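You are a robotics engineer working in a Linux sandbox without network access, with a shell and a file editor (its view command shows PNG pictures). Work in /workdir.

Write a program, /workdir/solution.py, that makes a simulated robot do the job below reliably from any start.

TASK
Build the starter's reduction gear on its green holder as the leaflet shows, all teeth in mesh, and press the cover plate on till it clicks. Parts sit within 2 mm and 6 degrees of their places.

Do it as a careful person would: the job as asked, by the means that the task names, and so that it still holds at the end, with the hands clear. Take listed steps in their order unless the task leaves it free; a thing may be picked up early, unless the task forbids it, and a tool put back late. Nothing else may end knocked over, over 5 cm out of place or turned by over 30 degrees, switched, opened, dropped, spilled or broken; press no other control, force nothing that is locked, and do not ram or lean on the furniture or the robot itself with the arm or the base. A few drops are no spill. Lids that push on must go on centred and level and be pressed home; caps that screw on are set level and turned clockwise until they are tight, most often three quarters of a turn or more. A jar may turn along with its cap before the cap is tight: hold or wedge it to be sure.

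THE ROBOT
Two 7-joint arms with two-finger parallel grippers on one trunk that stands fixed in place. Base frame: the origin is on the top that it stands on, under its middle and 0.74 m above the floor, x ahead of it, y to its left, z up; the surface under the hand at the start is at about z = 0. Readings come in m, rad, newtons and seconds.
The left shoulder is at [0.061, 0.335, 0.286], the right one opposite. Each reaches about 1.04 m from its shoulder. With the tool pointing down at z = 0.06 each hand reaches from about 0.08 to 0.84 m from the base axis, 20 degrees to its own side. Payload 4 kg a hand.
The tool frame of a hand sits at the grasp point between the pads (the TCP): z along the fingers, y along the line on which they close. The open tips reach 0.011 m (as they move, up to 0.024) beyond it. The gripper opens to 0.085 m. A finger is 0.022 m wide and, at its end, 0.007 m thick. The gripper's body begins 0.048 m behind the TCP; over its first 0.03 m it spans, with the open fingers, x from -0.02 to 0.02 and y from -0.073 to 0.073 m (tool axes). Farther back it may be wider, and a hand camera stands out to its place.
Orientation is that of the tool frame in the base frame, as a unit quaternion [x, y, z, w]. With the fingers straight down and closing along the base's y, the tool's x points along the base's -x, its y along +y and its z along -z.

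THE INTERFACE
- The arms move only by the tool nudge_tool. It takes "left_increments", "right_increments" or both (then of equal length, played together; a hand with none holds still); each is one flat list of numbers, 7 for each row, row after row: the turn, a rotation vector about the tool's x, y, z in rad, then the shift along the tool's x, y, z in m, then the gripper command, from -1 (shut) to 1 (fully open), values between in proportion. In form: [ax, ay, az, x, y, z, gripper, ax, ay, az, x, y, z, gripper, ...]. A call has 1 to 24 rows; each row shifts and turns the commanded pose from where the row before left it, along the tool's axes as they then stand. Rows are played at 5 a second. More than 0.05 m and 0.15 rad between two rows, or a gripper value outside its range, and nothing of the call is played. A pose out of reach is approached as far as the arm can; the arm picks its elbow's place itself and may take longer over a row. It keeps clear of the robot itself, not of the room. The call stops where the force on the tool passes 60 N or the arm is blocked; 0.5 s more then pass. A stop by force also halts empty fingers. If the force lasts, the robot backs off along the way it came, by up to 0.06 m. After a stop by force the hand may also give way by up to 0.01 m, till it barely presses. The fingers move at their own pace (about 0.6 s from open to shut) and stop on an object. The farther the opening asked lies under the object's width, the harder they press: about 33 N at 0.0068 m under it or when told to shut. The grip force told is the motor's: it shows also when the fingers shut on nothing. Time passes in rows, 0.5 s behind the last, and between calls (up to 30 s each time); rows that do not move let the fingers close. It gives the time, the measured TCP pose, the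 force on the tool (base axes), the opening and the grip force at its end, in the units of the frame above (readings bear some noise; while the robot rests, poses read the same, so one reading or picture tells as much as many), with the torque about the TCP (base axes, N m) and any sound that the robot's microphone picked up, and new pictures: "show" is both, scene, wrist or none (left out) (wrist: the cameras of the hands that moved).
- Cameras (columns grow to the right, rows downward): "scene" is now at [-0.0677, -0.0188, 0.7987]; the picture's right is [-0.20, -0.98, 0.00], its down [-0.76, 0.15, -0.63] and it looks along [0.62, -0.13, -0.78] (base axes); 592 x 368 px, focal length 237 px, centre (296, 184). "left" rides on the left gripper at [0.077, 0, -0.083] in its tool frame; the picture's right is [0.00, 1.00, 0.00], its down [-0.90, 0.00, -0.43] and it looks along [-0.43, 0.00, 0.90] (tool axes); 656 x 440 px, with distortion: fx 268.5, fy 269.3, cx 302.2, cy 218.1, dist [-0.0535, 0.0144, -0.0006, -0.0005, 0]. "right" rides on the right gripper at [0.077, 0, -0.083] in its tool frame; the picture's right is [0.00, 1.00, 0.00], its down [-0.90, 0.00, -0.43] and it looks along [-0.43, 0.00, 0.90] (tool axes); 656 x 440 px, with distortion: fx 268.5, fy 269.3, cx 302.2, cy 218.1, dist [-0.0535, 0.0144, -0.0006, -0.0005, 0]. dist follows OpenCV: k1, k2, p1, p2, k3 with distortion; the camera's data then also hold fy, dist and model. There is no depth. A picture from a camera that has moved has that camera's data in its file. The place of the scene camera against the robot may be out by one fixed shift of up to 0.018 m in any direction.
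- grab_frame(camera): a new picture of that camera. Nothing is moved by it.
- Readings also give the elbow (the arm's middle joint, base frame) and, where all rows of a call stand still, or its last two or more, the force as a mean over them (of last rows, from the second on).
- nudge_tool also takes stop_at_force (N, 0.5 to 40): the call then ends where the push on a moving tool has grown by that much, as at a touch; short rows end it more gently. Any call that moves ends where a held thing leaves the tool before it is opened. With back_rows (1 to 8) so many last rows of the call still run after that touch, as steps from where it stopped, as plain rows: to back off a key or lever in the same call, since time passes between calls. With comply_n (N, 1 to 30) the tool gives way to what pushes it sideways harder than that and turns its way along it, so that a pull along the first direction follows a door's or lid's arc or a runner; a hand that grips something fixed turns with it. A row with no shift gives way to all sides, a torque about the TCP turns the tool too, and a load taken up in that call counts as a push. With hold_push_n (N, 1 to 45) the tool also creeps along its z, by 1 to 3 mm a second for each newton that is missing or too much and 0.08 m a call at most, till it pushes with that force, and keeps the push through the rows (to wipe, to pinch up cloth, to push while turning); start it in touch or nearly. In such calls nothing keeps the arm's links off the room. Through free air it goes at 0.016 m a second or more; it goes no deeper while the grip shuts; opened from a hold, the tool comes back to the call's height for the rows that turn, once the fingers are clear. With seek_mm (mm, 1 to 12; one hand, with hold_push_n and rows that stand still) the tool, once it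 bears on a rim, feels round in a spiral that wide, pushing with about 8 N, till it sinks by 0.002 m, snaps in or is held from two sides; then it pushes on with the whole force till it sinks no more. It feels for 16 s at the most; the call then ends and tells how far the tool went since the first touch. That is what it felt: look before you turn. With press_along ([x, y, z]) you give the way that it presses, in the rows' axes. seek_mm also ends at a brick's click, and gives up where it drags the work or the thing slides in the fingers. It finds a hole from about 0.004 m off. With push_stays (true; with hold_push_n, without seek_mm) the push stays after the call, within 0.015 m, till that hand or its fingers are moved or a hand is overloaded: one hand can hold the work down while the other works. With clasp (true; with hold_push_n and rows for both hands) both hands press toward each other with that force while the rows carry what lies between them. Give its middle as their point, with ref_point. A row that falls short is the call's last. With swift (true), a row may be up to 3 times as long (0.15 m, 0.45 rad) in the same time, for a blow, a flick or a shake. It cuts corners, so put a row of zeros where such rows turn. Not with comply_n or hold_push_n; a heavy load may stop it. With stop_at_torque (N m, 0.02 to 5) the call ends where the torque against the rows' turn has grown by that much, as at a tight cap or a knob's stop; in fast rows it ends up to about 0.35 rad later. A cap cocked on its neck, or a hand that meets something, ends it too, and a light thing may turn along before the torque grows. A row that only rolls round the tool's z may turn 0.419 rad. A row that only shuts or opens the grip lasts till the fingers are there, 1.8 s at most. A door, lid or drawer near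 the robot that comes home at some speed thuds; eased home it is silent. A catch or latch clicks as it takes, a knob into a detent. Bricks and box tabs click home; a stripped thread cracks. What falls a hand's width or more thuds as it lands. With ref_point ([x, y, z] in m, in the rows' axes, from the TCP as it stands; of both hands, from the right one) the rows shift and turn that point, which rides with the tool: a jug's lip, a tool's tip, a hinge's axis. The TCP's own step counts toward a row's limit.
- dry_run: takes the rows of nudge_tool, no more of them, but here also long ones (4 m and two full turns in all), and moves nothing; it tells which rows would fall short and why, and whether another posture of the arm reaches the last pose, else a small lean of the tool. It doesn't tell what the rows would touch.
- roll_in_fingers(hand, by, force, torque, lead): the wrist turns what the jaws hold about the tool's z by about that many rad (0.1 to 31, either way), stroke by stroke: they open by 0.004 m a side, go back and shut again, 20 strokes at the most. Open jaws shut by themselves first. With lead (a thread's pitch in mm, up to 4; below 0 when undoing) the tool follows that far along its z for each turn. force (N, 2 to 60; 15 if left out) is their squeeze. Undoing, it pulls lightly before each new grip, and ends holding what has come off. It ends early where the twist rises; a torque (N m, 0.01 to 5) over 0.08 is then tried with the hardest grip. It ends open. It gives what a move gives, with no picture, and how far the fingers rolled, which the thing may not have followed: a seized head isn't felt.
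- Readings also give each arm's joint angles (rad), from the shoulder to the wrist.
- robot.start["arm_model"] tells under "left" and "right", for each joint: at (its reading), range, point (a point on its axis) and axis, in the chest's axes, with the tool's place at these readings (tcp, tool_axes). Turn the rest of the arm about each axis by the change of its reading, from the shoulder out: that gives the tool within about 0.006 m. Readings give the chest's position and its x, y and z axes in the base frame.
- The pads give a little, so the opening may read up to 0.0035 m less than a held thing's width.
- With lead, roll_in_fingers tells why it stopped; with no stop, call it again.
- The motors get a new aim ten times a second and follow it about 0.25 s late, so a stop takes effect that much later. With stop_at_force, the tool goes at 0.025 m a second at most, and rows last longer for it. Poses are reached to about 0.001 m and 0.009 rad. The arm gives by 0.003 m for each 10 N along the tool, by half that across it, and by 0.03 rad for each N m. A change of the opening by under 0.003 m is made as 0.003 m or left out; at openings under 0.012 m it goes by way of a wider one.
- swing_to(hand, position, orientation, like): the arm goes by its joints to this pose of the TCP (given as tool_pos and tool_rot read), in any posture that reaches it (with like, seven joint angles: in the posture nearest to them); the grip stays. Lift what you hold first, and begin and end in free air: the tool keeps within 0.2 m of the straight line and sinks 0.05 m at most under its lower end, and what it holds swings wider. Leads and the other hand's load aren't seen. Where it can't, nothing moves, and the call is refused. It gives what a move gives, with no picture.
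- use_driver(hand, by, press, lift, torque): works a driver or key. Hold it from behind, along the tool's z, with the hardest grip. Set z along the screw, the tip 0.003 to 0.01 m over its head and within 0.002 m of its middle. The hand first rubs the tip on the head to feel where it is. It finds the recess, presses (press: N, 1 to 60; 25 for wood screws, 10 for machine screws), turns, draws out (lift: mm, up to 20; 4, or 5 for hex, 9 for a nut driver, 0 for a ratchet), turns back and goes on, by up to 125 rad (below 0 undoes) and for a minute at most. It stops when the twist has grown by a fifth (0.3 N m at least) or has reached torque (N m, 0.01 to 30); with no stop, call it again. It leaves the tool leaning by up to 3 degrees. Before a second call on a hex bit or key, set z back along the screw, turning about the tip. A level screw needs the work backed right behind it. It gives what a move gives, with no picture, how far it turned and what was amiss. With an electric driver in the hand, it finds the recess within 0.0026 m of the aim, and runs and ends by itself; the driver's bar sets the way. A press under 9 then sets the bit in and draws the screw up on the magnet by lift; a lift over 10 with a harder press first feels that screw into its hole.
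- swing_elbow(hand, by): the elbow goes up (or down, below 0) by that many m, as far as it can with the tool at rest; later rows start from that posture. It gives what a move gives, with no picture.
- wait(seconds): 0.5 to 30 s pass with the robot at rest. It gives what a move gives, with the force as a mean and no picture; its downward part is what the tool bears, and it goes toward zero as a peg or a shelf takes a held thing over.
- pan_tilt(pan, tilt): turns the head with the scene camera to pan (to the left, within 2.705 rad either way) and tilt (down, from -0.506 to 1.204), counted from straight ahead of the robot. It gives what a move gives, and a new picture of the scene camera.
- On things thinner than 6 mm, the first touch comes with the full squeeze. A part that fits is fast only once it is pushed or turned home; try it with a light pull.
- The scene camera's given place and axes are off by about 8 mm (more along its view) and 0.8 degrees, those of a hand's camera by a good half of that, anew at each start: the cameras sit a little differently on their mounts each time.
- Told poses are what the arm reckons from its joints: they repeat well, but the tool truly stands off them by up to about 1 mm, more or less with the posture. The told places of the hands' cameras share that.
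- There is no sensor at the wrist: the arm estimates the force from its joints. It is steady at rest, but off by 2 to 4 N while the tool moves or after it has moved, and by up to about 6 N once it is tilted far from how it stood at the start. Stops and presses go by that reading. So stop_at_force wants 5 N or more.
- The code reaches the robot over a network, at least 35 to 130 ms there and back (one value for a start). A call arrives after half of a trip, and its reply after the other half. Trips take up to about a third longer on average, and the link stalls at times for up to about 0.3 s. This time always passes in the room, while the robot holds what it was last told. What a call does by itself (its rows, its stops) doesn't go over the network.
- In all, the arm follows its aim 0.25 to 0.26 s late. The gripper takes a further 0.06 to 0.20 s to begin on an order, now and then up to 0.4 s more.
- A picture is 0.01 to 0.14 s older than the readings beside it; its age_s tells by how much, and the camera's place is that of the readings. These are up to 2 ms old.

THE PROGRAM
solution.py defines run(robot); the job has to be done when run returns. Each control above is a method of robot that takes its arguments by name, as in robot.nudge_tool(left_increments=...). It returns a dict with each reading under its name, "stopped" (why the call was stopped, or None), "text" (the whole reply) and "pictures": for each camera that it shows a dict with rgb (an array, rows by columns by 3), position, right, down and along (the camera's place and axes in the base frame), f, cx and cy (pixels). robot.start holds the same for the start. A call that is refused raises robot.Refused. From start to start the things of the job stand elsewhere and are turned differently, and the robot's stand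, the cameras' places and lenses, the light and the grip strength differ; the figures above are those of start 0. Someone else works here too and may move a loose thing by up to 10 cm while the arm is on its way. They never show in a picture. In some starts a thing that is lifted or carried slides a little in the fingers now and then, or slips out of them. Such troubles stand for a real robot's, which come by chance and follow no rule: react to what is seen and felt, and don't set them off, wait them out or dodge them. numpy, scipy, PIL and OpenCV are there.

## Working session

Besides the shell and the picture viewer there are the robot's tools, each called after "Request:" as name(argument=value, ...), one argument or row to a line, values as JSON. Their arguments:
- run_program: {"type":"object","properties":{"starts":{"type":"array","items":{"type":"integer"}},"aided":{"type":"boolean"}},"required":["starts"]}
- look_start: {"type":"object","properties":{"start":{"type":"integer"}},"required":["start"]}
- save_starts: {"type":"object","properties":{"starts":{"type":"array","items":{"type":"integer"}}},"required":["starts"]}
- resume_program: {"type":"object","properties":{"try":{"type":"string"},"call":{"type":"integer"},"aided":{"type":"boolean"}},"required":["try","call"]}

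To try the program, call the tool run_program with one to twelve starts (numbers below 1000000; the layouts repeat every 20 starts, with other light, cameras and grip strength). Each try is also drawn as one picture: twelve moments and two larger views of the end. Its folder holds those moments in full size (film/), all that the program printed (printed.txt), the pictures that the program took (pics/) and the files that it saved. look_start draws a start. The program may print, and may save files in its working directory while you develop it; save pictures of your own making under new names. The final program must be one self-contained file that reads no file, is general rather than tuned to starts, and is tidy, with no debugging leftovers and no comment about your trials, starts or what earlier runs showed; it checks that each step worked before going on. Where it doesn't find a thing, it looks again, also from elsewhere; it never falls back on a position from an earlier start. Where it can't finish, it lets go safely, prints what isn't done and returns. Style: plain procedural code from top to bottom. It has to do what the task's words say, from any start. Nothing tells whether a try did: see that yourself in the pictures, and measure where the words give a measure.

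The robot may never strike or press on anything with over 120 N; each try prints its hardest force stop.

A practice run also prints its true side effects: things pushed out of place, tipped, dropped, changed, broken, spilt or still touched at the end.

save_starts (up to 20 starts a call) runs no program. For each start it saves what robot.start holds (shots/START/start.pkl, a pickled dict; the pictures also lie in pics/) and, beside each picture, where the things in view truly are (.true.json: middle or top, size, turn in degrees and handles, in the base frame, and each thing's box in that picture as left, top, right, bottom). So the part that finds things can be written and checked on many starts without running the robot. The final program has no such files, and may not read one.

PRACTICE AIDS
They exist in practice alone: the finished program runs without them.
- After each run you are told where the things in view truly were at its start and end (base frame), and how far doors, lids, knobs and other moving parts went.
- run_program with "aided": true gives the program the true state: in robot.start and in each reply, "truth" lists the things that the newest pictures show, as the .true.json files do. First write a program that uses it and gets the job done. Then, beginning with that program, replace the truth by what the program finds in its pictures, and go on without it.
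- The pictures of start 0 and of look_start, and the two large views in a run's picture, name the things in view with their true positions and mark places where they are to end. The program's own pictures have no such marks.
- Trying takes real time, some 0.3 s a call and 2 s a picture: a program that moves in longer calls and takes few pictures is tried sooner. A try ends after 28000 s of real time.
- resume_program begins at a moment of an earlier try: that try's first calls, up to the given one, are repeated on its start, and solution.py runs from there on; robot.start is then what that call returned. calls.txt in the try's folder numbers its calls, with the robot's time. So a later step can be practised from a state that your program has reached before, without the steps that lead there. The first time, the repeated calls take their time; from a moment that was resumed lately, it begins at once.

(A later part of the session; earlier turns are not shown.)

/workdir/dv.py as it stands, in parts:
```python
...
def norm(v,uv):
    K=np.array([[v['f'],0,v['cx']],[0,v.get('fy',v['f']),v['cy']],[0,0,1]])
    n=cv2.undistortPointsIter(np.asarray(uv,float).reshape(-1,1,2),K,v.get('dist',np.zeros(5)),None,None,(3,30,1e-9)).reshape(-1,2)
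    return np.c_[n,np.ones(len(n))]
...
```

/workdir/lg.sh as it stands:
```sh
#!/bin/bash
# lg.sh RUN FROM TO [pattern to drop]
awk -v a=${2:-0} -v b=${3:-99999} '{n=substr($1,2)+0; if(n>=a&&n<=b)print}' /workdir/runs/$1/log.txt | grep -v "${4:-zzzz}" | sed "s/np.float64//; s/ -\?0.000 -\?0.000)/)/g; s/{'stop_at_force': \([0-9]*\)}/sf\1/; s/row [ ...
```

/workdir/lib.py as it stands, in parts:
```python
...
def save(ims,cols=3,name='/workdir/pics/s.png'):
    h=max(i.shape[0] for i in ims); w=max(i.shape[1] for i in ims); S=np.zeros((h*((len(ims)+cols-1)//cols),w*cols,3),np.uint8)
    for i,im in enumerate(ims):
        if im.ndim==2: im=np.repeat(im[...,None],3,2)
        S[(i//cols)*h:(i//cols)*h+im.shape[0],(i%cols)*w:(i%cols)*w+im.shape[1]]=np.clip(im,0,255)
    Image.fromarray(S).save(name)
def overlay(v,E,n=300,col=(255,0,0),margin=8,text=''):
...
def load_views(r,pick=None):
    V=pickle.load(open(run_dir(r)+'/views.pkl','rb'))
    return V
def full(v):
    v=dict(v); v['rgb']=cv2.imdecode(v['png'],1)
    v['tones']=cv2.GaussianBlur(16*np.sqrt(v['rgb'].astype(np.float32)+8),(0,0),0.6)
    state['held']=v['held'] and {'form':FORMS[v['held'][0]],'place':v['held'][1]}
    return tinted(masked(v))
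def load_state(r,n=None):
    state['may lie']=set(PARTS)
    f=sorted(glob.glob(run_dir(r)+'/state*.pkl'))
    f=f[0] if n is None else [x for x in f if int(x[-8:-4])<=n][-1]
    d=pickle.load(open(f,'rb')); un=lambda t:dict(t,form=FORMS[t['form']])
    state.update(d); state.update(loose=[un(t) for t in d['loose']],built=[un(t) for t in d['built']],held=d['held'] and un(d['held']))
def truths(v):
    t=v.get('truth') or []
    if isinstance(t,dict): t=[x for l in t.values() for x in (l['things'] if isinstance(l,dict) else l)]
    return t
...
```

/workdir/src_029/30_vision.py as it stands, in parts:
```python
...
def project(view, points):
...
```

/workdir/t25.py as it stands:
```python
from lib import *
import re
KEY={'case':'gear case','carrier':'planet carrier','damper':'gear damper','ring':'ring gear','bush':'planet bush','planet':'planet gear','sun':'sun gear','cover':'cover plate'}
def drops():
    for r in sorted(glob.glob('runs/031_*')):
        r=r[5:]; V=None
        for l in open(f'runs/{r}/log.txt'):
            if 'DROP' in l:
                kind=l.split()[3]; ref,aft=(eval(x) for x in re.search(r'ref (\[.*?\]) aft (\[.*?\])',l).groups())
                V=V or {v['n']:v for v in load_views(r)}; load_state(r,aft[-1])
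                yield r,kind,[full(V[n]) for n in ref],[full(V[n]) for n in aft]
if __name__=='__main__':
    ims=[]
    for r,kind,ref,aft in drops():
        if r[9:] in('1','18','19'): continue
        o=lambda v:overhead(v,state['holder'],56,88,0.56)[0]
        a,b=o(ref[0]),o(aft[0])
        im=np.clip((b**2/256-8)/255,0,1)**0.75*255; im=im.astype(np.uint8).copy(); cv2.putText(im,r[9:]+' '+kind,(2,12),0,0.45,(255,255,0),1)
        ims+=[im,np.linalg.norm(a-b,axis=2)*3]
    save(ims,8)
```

```bash
cd /workdir && grep -n "BUILT" runs/032_start21/log.txt; grep -c . runs/032_start21/log.txt; for r in runs/032_*; do echo $r $(grep -c ABOUT $r/log.txt) $(grep -c "PUT DOWN" $r/log.txt) $(grep -c STOCK $r/log.txt) $(grep -c thud $r/log.txt) $(grep -c snap $r/log.txt); done
```

```text
18:[73 182s] BUILT case True real 633
33:[97 218s] BUILT carrier True real 688
48:[122 256s] BUILT damper True real 740
64:[147 293s] BUILT damper True real 792
79:[173 329s] BUILT damper True real 847
97:[201 385s] BUILT ring True real 1013
112:[225 422s] BUILT bush True real 1085
130:[254 463s] BUILT bush True real 1162
146:[279 501s] BUILT bush True real 1249
180:[336 593s] BUILT planet True real 1415
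195:[366 646s] BUILT planet True real 1493
294:[780 1402s] BUILT planet False real 2528
294
runs/032_start21 3 0 7 1 0
runs/032_start23 0 0 2 0 1
runs/032_start24 1 0 1 0 1
runs/032_start25 2 2 1 1 1
runs/032_start27 3 0 9 0 0
runs/032_start28 0 2 1 0 1
runs/032_start29 0 1 1 0 1
runs/032_start32 1 1 1 1 1
runs/032_start34 0 0 2 0 1
runs/032_start37 3 0 1 1 1
runs/032_start38 0 0 1 0 1
runs/032_start39 1 0 1 0 1
```

```bash
cd /workdir && W=170 ./lg.sh 032_start27 0 260 "DRY" | head -50; echo; W=200 ./lg.sh 032_start21 366 800 "DRY\|refine" | head -75
```

```text
[47] STOCK {left: array([306.99, -90.02,  -1.01,   0.  ]), right: array([306.1 , -89.45,  -0.68,   0.  ])} [416.1  144.41   0.     1.56] [481.1  -56.59   0.     0.  ]
[47] case(309,65)0.86 carrier(176,64)0.82 ring(201,178)0.81 bush(398,39)0.93 bush(179,-21)0.88 bush(184,-359)0.87 planet(193,-127)0.96 planet(106,-114)0.94 planet(501,-33
[48] choose case (right, (271.9 73.5 57.0 | -1.791), 0, 8.0, 20.0)
[50] revisit case (308.7 65.2 -0.4 | 3.221) -> (case, (308.1 66.1 -0.4 | 3.222), (0.88))
[51] choose case (right, (271.2 74.3 57.1 | -1.790), 0, 8.0, 20.0)
[54] move grasp r (271.6 74.2 81.7 | -1.791 -0.003 0.000) e (0.4 -0.1 -0.4 | -0.000 -0.003 0.000) F [-0.8, -1.1, -0.2] w 19.6 sf12  
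[54] refine 1 (0.1 -0.1 -0.3 | 0.000) 0.92
[54] refine 2 (0.0 0.0 -0.1 | 0.000) 0.89
[55] move grasp r (271.5 74.1 56.6 | -1.791 -0.003 0.000) e (0.3 -0.2 -0.3 | -0.000 -0.003 0.000) F [-1.7, -2.4, 0.0] w 19.6 sf9  
[58] grasp None w 8.0 (-0.3 37.8 -57.4 | -1.271 0.001 -0.003)
[63] move insert r (342.8 -100.9 105.5 | -5.011 -0.006 -0.002) e (0.5 -0.4 -0.7 | -0.000 -0.003 -0.002) F [-0.1, -0.4, -0.8] w 8.0 sf6  
[63] insert True (0.5 -0.4 0.8 | -0.000 -0.003 -0.002)
[67] move press_home r (306.4 -89.5 119.1 | -5.013 -0.000 -0.003) e (0.3 -0.1 -0.6 | -0.003 -0.000 -0.003) F [-0.6, 0.8, -0.1] w 70.4 sf8  
[68] move press_home r (306.2 -89.6 108.1 | -5.013 -0.003 0.000) e (0.1 -0.2 4.4 | -0.003 -0.003 0.000) F [-2.1, 0.3, 1.0] w 70.4 sf7  TOUCH
[70] press True
[73] gear [ 0.16 -0.25 -0.   -0.  ] pin 0.000 case mark 3.93 seen 1.00 absent carrier 0.49
[73] BUILT case True real 647
[74] choose carrier (right, (176.3 63.7 81.6 | -3.725), 0, 51.6, 63.6)
[76] revisit carrier (176.3 63.7 2.3 | 0.813) -> (carrier, (174.9 64.0 -1.4 | 0.824), (0.79))
[77] choose carrier (right, (174.9 64.0 77.9 | -3.714), 0, 51.6, 63.6)
[80] move grasp r (174.5 63.9 96.2 | -3.714 0.004 0.001) e (-0.4 -0.1 -0.2 | 0.001 0.004 0.001) F [-0.9, -0.6, -1.5] w 63.2 sf12  
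[80] refine 1 (0.8 -0.2 1.5 | -0.062) 0.7
[80] refine 2 (-0.0 0.1 0.5 | -0.000) 0.69
[81] move grasp r (174.7 64.0 77.8 | -3.714 0.004 0.001) e (-0.1 -0.1 -0.6 | 0.001 0.004 0.001) F [0.0, -0.6, -0.1] w 63.2 sf9  
[84] move grasp r (175.1 64.3 180.4 | -3.711 -0.007 -0.004) e (0.3 0.2 -9.5 | 0.003 -0.007 -0.004) F [-0.2, 0.0, 0.0] w 44.0 {}  the held thing left the tool; the command
[84] grasp None w 44.0 (-0.0 -0.0 -79.9 | -1.745 -0.000 -0.003)
[91] ABOUT (175.1 64.3 180.4 | -3.711 -0.007 -0.004) carrier-lying(92,-79)0.47
[92] choose carrier-lying (right, (103.6 -66.5 36.7 | -2.307 -0.800 0.000), 0, 51.6, 63.6)
[94] revisit carrier-lying (92.1 -79.2 -0.6 | 0.835) -> None
[98] ABOUT (92.1 -79.2 -0.6 | 0.835) 
[144] STOCK {left: array([306.99, -90.02,  -1.01,   0.  ]), right: array([306.1 , -89.45,  -0.68,   0.  ])} [416.1  144.41   0.     1.56] [481.1  -56.59   0.     0.  ]
[144] ring(201,178)0.83 bush(177,-21)0.93 bush(398,39)0.92 bush(184,-359)0.89 planet(106,-114)0.93 planet(501,-338)0.97 planet(192,-127)0.88 sun(417,104)0.66 cover(372,-2
[190] STOCK {left: array([306.99, -90.02,  -1.01,   0.  ]), right: array([306.1 , -89.45,  -0.68,   0.  ])} [416.1  144.41   0.     1.56] [481.1  -56.59   0.     0.  ]
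[190] ring(200,179)0.81 bush(398,39)0.95 bush(177,-21)0.91 bush(184,-360)0.68 planet(501,-339)0.98 planet(106,-114)0.88 planet(192,-127)0.83 sun(415,105)0.65 cover(372,-2
[237] STOCK {left: array([306.99, -90.02,  -1.01,   0.  ]), right: array([306.1 , -89.45,  -0.68,   0.  ])} [416.1  144.41   0.     1.56] [481.1  -56.59   0.     0.  ]
[237] ring(200,178)0.81 bush(398,40)0.93 bush(178,-21)0.91 bush(184,-360)0.72 planet(501,-339)0.98 planet(106,-113)0.88 planet(192,-126)0.80 sun(415,105)0.66 cover(372,-2

[366] gear [-0.06  0.32  0.   -0.  ] pin 0.040 planet mark 3.38 seen 1.00 absent planet 0.33
[366] BUILT planet True real 1493
[367] choose planet (left, (470.4 192.7 93.5 | 1.745), 0, 24.3, 36.3)
[369] revisit planet (470.4 192.7 62.1 | 0.000) -> None
[374] ABOUT (470.4 192.7 62.1 | 0.000) planet-lying(266,388)0.60
[375] choose planet-lying (left, (270.8 382.2 37.7 | 2.210 -0.600 0.000), 2, 12.0, 24.0)
[377] revisit planet-lying (266.2 388.4 -0.7 | 0.639) -> None
[382] ABOUT (266.2 388.4 -0.7 | 0.639) 
[429] STOCK {left: array([357.69, -40.64,  -0.73,   0.  ]), right: array([357.31, -39.6 ,  -0.82,  -0.  ])} [463.31 200.46   0.     1.56] [524.81 -14.74   0.    -0.06]
[429] planet-lying(465,165)0.63 cover(410,-370)0.84
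[430] choose planet-lying (right, (452.9 174.1 92.8 | -0.660 -0.800 0.000), 1, 24.3, 36.3)
[432] revisit planet-lying (465.1 164.7 62.3 | 2.481) -> (planet, (461.6 159.4 62.4 | 0.055), (0.56))
[437] choose planet (left, (461.6 159.4 93.7 | 3.197), 0, 24.3, 36.3)
[440] revisit planet (461.6 159.4 62.4 | 0.055) -> (planet, (462.3 160.1 62.4 | 0.009), (0.65))
[441] choose planet (left, (462.3 160.1 93.7 | 3.150), 0, 24.3, 36.3)
[444] move grasp l (462.6 159.7 113.1 | 3.150 0.000 -0.004) e (0.3 -0.4 0.6 | -0.001 0.000 -0.004) F [-0.9, 1.5, 1.1] w 36.4 sf12  
[445] move grasp l (462.5 159.9 93.7 | 3.150 -0.002 0.004) e (0.0 0.1 0.3 | -0.001 -0.002 0.004) F [-0.3, 2.1, 1.7] w 36.4 sf9  
[448] grasp None w 36.0 None
[450] revisit planet (462.5 159.8 62.1 | 0.009) -> (planet, (462.1 159.2 62.4 | 0.092), (0.68))
[451] choose planet (left, (462.1 159.2 93.8 | 3.233), 0, 24.3, 36.3)
[454] move grasp l (462.5 158.8 112.7 | 3.230 0.002 -0.004) e (0.4 -0.4 0.1 | -0.004 0.002 -0.004) F [0.9, 0.0, 1.1] w 36.7 sf12  
[455] move grasp l (462.0 159.0 93.4 | 3.236 0.002 0.004) e (-0.2 0.2 -0.1 | 0.002 0.002 0.004) F [0.0, -0.6, 0.5] w 36.7 sf9  
[458] grasp None w 36.0 None
[460] revisit planet (462.2 158.8 62.2 | 0.092) -> (planet, (462.4 158.7 62.4 | 0.105), (0.7))
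[461] choose planet (left, (462.4 158.7 93.8 | 3.247), 0, 24.3, 36.3)
[464] move grasp l (462.4 158.6 112.3 | 3.244 -0.004 0.002) e (-0.0 -0.1 -0.3 | -0.003 -0.004 0.002) F [-0.2, 0.4, 1.4] w 36.4 sf12  
[465] move grasp l (462.5 158.4 93.7 | 3.244 -0.006 0.002) e (0.0 0.0 0.1 | -0.003 -0.006 0.002) F [-1.6, 0.8, 0.8] w 36.4 sf9  
[468] grasp None w 36.0 None
[469] choose planet (left, (462.5 158.4 93.6 | 3.247), 0, 24.3, 36.3)
[471] revisit planet (462.5 158.4 62.3 | 0.105) -> (planet, (462.2 158.6 62.4 | 0.096), (0.65))
[472] choose planet (left, (462.2 158.6 93.7 | 3.238), 0, 24.3, 36.3)
[475] move grasp l (462.2 158.3 112.2 | 3.242 0.004 -0.002) e (-0.0 -0.3 -0.3 | 0.004 0.004 -0.002) F [-1.7, 0.7, 0.8] w 36.7 sf12  
[476] move grasp l (462.1 158.0 93.3 | 3.234 0.000 -0.002) e (-0.3 -0.3 0.0 | -0.004 0.000 -0.002) F [-1.5, 0.0, 1.1] w 36.7 sf9  
[479] grasp None w 36.0 None
[481] revisit planet (462.4 158.3 62.0 | 0.096) -> (planet, (462.1 158.1 62.4 | 0.068), (0.67))
[482] choose planet (left, (462.1 158.1 93.7 | 3.210), 0, 24.3, 36.3)
[485] move grasp l (462.4 158.1 112.2 | 3.212 0.002 0.006) e (0.3 0.0 -0.3 | 0.002 0.002 0.006) F [0.3, 2.3, -0.5] w 36.4 sf12  
[486] move grasp l (461.6 158.0 94.0 | 3.212 0.002 -0.002) e (-0.6 0.1 0.3 | 0.002 0.002 -0.002) F [-0.5, -0.2, 1.0] w 36.4 sf9  
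[489] grasp None w 36.0 None
[491] revisit planet (462.2 157.9 62.4 | 0.068) -> (planet, (462.2 158.2 62.4 | 0.022), (0.67))
[492] choose planet (left, (462.2 158.2 93.7 | 3.164), 0, 24.3, 36.3)
[495] move grasp l (462.0 158.0 112.4 | 3.164 -0.002 -0.002) e (-0.2 -0.2 -0.1 | -0.000 -0.002 -0.002) F [-0.9, 2.6, 2.3] w 36.0 sf12  
[496] move grasp l (462.1 158.0 93.0 | 3.164 -0.002 -0.002) e (-0.2 -0.1 -0.3 | -0.000 -0.002 -0.002) F [-0.3, 1.1, -0.2] w 36.0 sf9  
[499] grasp None w 36.0 None
[501] revisit planet (462.3 158.1 62.0 | 0.022) -> (planet, (462.5 158.1 62.4 | 0.112), (0.72))
[502] choose planet (left, (462.5 158.1 93.8 | 2.905), 0, 24.3, 36.3)
[505] move grasp l (462.7 158.1 112.3 | 2.903 -0.000 -0.004) e (0.2 -0.0 -0.3 | -0.002 -0.000 -0.004) F [0.9, -0.5, -1.9] w 36.4 sf12  
[506] move grasp l (462.3 157.8 93.4 | 2.903 0.003 0.006) e (-0.3 -0.2 -0.3 | -0.002 0.003 0.006) F [0.5, 0.1, -0.4] w 36.4 sf9  
[509] grasp None w 36.7 None
[510] choose planet (left, (462.6 158.0 93.7 | 2.905), 0, 24.3, 36.3)
[512] revisit planet (462.6 158.0 62.4 | 0.112) -> (planet, (461.9 157.5 62.4 | -0.174), (0.63))
[513] choose planet (left, (461.9 157.5 93.7 | 2.968), 0, 24.3, 36.3)
[516] move grasp l (462.4 157.5 113.0 | 2.969 0.002 -0.002) e (0.5 0.0 0.5 | 0.002 0.002 -0.002) F [1.7, -0.8, -0.4] w 36.4 sf12  
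[518] grasp None w 36.4 None
[520] revisit planet (461.9 157.5 62.4 | -0.174) -> (planet, (462.2 158.1 62.4 | 0.084), (0.68))
[521] choose planet (left, (462.2 158.1 93.7 | 2.877), 0, 24.3, 36.3)
[524] move grasp l (462.5 157.8 112.6 | 2.875 -0.003 0.004) e (0.3 -0.3 0.1 | -0.002 -0.003 0.004) F [0.0, 1.1, -0.2] w 36.4 sf12  
[525] move grasp l (461.5 157.8 93.3 | 2.875 0.004 0.001) e (-0.8 0.0 -0.2 | -0.002 0.004 0.001) F [-0.5, 0.1, 0.6] w 36.4 sf9  
[528] grasp None w 36.4 None
[530] revisit planet (462.3 157.8 62.1 | 0.084) -> (planet, (461.7 158.3 62.4 | -0.013), (0.66))
[531] choose planet (left, (461.7 158.3 93.7 | 2.779), 0, 24.3, 36.3)
[534] move grasp l (462.0 158.2 112.7 | 2.775 -0.004 -0.001) e (0.3 -0.1 0.2 | -0.004 -0.004 -0.001) F [0.2, 0.4, -1.7] w 36.0 sf12  
[535] move grasp l (461.9 158.2 93.4 | 2.775 -0.004 -0.001) e (0.1 -0.1 -0.1 | -0.004 -0.004 -0.001) F [0.7, 0.4, 0.0] w 36.0 sf9  
[538] grasp None w 36.7 None
[540] revisit planet (461.8 158.3 62.1 | -0.013) -> (planet, (461.7 158.3 62.4 | 0.093), (0.66))
[541] choose planet (left, (461.7 158.3 93.7 | 2.885), 0, 24.3, 36.3)
[544] move grasp l (461.7 158.4 112.5 | 2.889 0.004 -0.002) e (-0.0 0.1 -0.0 | 0.004 0.004 -0.002) F [-1.3, -0.6, -0.3] w 36.4 sf12  
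[545] move grasp l (461.3 158.3 93.2 | 2.889 0.004 -0.002) e (-0.6 0.1 -0.2 | 0.004 0.004 -0.002) F [2.0, 0.6, 1.9] w 36.4 sf9  
[548] grasp None w 36.4 None
[594] STOCK {left: array([357.69, -40.64,  -0.73,   0.  ]), right: array([357.31, -39.6 ,  -0.82,  -0.  ])} [463.31 198.46   0.     1.56] [524.81 -14.74   0.    -0.06]
[594] sun(461,159)0.75 cover(410,-370)0.83
[641] STOCK {left: array([357.69, -40.64,  -0.73,   0.  ]), right: array([357.31, -39.6 ,  -0.82,  -0.  ])} [463.31 198.46   0.     1.56] [524.81 -14.74   0.    -0.06]
[641] sun(462,159)0.77 cover(410,-369)0.81
[686] STOCK {left: array([357.69, -40.64,  -0.73,   0.  ]), right: array([357.31, -39.6 ,  -0.82,  -0.  ])} [463.31 198.46   0.     1.56] [524.81 -14.74   0.    -0.06]
[686] sun(461,159)0.77 cover(410,-370)0.83
```

```bash
cd /workdir && W=330 ./lg.sh 032_start21 0 47 "DRY" | head -4;  W=200 ./lg.sh 032_start21 279 336 "DRY\|refine" | head -30; W=330 ./lg.sh 032_start21 686 800 "DRY\|refine" | head; cat t20.py
```

```text
[28] move go r (436.6 -108.9 263.1 | -0.327 0.000 0.002) e (-1.3 -0.0 2.8 | -0.004 -0.000 0.001) F [0.8, -0.4, 1.0] w 85.2 {}  
[279] gear [-0.21  0.22  0.   -0.  ] pin 0.072 bush mark 2.80 seen 1.00 absent planet 0.45
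[279] BUILT bush True real 1249
[280] choose planet (right, (357.7 -137.2 30.6 | -4.189), 0, 24.3, 36.3)
[282] revisit planet (357.7 -137.2 -0.7 | 0.000) -> (planet, (311.8 -201.7 -0.7 | -0.055), (0.9))
[283] choose planet (right, (311.8 -201.7 30.6 | -4.243), 0, 24.3, 36.3)
[285] revisit planet (311.8 -201.7 -0.7 | -0.055) -> (planet, (312.0 -202.4 -0.7 | -0.077), (0.78))
[286] choose planet (right, (312.0 -202.4 30.6 | -4.266), 0, 24.3, 36.3)
[289] move grasp r (312.1 -202.7 49.3 | -4.263) e (0.1 -0.3 -0.1 | 0.002) F [0.6, -1.4, 1.9] w 36.4 sf12  
[290] move grasp r (312.2 -202.3 29.6 | -4.263) e (0.2 0.3 -0.7 | 0.002) F [0.3, -0.6, 2.0] w 36.4 sf9  
[293] grasp None w 24.4 (-0.1 0.0 -31.6 | -2.094 0.000 0.001)
[295] move go r (360.8 -79.4 141.4 | -4.177 0.004 0.002) e (-14.9 -41.5 -0.2 | -0.030 0.003 0.002) F [1.7, 0.7, 0.3] w 16.1 {}  the held thing left the tool; the commanded pose is now the thud
[299] move press_home r (375.2 -38.2 126.4 | -4.177 0.002 -0.001) e (-0.6 -0.2 -0.5 | -0.001 0.002 -0.001) F [1.3, -0.4, 2.6] w 0.0 sf8  
[300] move press_home r (376.3 -38.0 114.2 | -4.177 0.003 -0.006) e (0.5 0.0 3.3 | -0.001 0.003 -0.006) F [1.7, -1.1, 6.6] w 0.0 sf7  
[301] move press_home r (376.4 -37.9 114.1 | -4.177 -0.000 -0.004) e (0.6 0.1 3.2 | -0.001 -0.000 -0.004) F [1.5, -2.3, 12.4] w 0.0 sf7  
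[302] move press_home r (376.5 -37.8 114.5 | -4.177 -0.003 0.002) e (0.7 0.2 3.6 | -0.001 -0.003 0.002) F [1.1, -0.2, 1.9] w 0.0 sf7  TOUCH
[304] press True
[306] gear [-0.05  0.11  0.   -0.  ] pin 0.073 planet mark 0.28 seen 1.00 absent planet 0.68
[311] ABOUT (360.8 -79.4 141.4 | -4.177 0.004 0.002) planet(228,-252)0.92 planet(357,-137)0.87 planet(470,193)0.57
[312] choose planet (right, (357.2 -136.6 30.5 | -1.047), 0, 24.3, 36.3)
[314] revisit planet (357.2 -136.6 -0.8 | 0.000) -> (planet, (357.2 -137.0 -0.8 | -0.020), (0.89))
[315] choose planet (right, (357.2 -137.0 30.6 | -1.067), 0, 24.3, 36.3)
[318] move grasp r (357.6 -136.9 49.7 | -1.063 0.002 -0.001) e (0.4 0.1 0.3 | 0.003 0.002 -0.001) F [0.1, 0.1, 1.3] w 36.4 sf12  
[319] move grasp r (356.8 -137.3 29.6 | -1.063 0.002 -0.001) e (-0.3 -0.5 -0.4 | 0.003 0.002 -0.001) F [1.0, -1.3, 0.7] w 36.4 sf9  
[322] grasp None w 24.4 (-0.3 0.0 -31.1 | 1.047 -0.001 -0.001)
[326] move insert r (375.9 -38.5 116.2 | -1.008 0.004 0.003) e (-0.3 -0.1 -0.1 | -0.001 0.002 0.003) F [1.3, -0.8, 0.9] w 24.4 sf6  
[326] insert True (-0.3 -0.1 9.0 | -0.001 0.002 0.003)
[330] move press_home r (376.1 -38.6 126.7 | -1.008 -0.004 -0.003) e (0.1 -0.5 -0.2 | -0.001 -0.004 -0.003) F [1.0, 0.2, 0.7] w 0.0 sf8  
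[331] move press_home r (376.4 -37.8 114.2 | -1.006 -0.004 0.002) e (0.4 0.3 3.3 | 0.001 -0.004 0.002) F [0.4, -0.3, 6.4] w 0.0 sf7  
[332] move press_home r (376.6 -38.0 114.4 | -1.006 -0.001 0.003) e (0.6 0.1 3.5 | 0.001 -0.001 0.003) F [-0.5, -1.1, 1.5] w 0.0 sf7  TOUCH
[334] press True
[686] STOCK {left: array([357.69, -40.64,  -0.73,   0.  ]), right: array([357.31, -39.6 ,  -0.82,  -0.  ])} [463.31 198.46   0.     1.56] [524.81 -14.74   0.    -0.06]
[686] sun(461,159)0.77 cover(410,-370)0.83
[734] STOCK {left: array([357.69, -40.64,  -0.73,   0.  ]), right: array([357.31, -39.6 ,  -0.82,  -0.  ])} [463.31 198.46   0.     1.56] [524.81 -14.74   0.    -0.06]
[734] sun(462,159)0.74 cover(410,-370)0.80
[780] STOCK {left: array([357.69, -40.64,  -0.73,   0.  ]), right: array([357.31, -39.6 ,  -0.82,  -0.  ])} [463.31 198.46   0.     1.56] [524.81 -14.74   0.    -0.06]
[780] sun(462,159)0.78 cover(410,-370)0.84
[780] BUILT planet False real 2528
from lib import *
r=sys.argv[1]; a,b=int(sys.argv[2]),int(sys.argv[3])
V=[v for v in load_views(r) if a<=v['n']<=b]
ims=[]
for v in V:
    im=cv2.imdecode(v['png'],1); cv2.putText(im,f"{v['n']} {v['who'][1]} {fmt(v['tool'])}",(2,14),0,0.45,(255,255,0),1); ims.append(im)
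    if len(sys.argv)>4:
        for t in truths(v):
            if sys.argv[4] in t['name']: print(v['n'],t)
save(ims[:6],2)
```

```bash
cd /workdir && python t20.py 032_start27 85 98 carrier | cut -c1-260
```

```text
88 {'name': 'planet carrier', 'centre': [0.086, -0.088, 0.018], 'size': [0.052, 0.052, 0.08], 'yaw': -99.0, 'tilt': 71, 'foot_top_z': [-0.024, 0.06]}
91 {'name': 'planet carrier', 'centre': [0.086, -0.088, 0.018], 'size': [0.052, 0.052, 0.08], 'yaw': -99.0, 'tilt': 71, 'foot_top_z': [-0.024, 0.06]}
94 {'name': 'planet carrier', 'centre': [0.086, -0.088, 0.018], 'size': [0.052, 0.052, 0.08], 'yaw': -99.0, 'tilt': 71, 'foot_top_z': [-0.024, 0.06]}
96 {'name': 'planet carrier', 'centre': [0.086, -0.088, 0.018], 'size': [0.052, 0.052, 0.08], 'yaw': -99.0, 'tilt': 71, 'foot_top_z': [-0.024, 0.06]}
98 {'name': 'planet carrier', 'centre': [0.086, -0.088, 0.018], 'size': [0.052, 0.052, 0.08], 'yaw': -99.0, 'tilt': 71, 'foot_top_z': [-0.024, 0.06]}
```

View /workdir/pics/s.png

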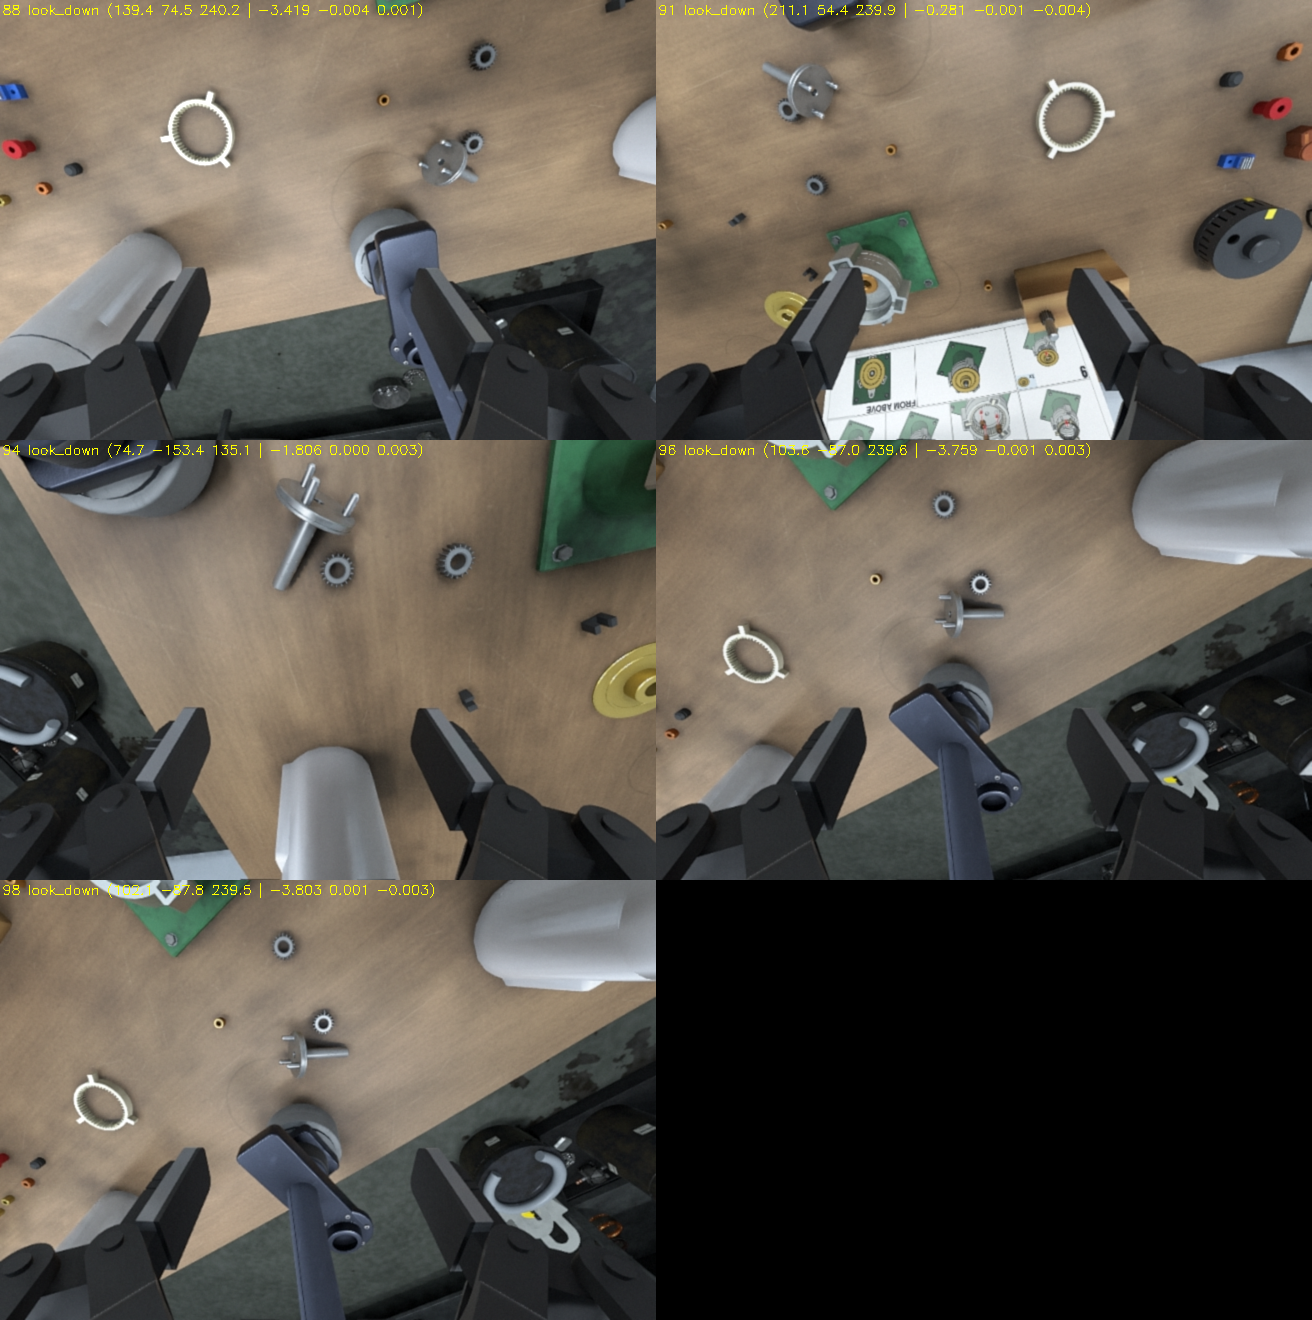

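```bash
cd /workdir && cat > t28.py <<'E'
from lib import *
from t25 import KEY
ims=[]
def crops(run,a,b,kind,n=4,rad=60):
    V=[v for v in load_views(run) if a<=v['n']<=b]; load_state(run,b); out=[]
    for v in V:
        for t in truths(v):
            if t['name']==KEY[kind]:
                c=np.array(t['centre'])*1000; uv=project(v,c[None])[0]
                if 60<uv[0]<600 and 40<uv[1]<330: out.append((np.linalg.norm(v['eye']-c),v['n'],v,c,t))
    out.sort(key=lambda o:o[0])
    for d,k,v,c,t in out[:n]:
        print(run,k,round(d),t['centre'],t['tilt'],t['yaw'])
        E=np.array([c+[a,b,0] for a in(-rad,rad) for b in (-rad,rad)])
        ims.append(overlay(full(v),E,400,None,2,f"{run} {k}"))
crops('031_start1',70,400,'case',4,50); crops('031_start19',400,900,'cover',2,42); crops('031_start18',115,500,'carrier',2,40)
crops('032_start38',0,200,'ring',4,38)
save(ims,4)
E
python t28.py
```

```text
031_start1 150 231 [0.314, -0.175, 0.022] 180 9.0
031_start1 121 232 [0.314, -0.175, 0.022] 180 9.0
031_start1 335 232 [0.314, -0.175, 0.022] 180 9.0
031_start1 228 232 [0.314, -0.175, 0.022] 180 9.0
031_start19 424 215 [0.492, 0.008, 0.007] 180 113.0
031_start19 438 215 [0.492, 0.008, 0.007] 180 113.0
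031_start18 149 176 [0.166, -0.011, 0.037] 137 -81.0
031_start18 480 232 [0.166, -0.011, 0.037] 137 -81.0
032_start38 185 140 [0.613, 0.242, 0.007] 0 40.0
032_start38 181 209 [0.613, 0.242, 0.007] 0 40.0
032_start38 24 352 [0.613, 0.242, 0.007] 0 40.0
032_start38 8 487 [0.613, 0.242, 0.007] 0 40.0
```

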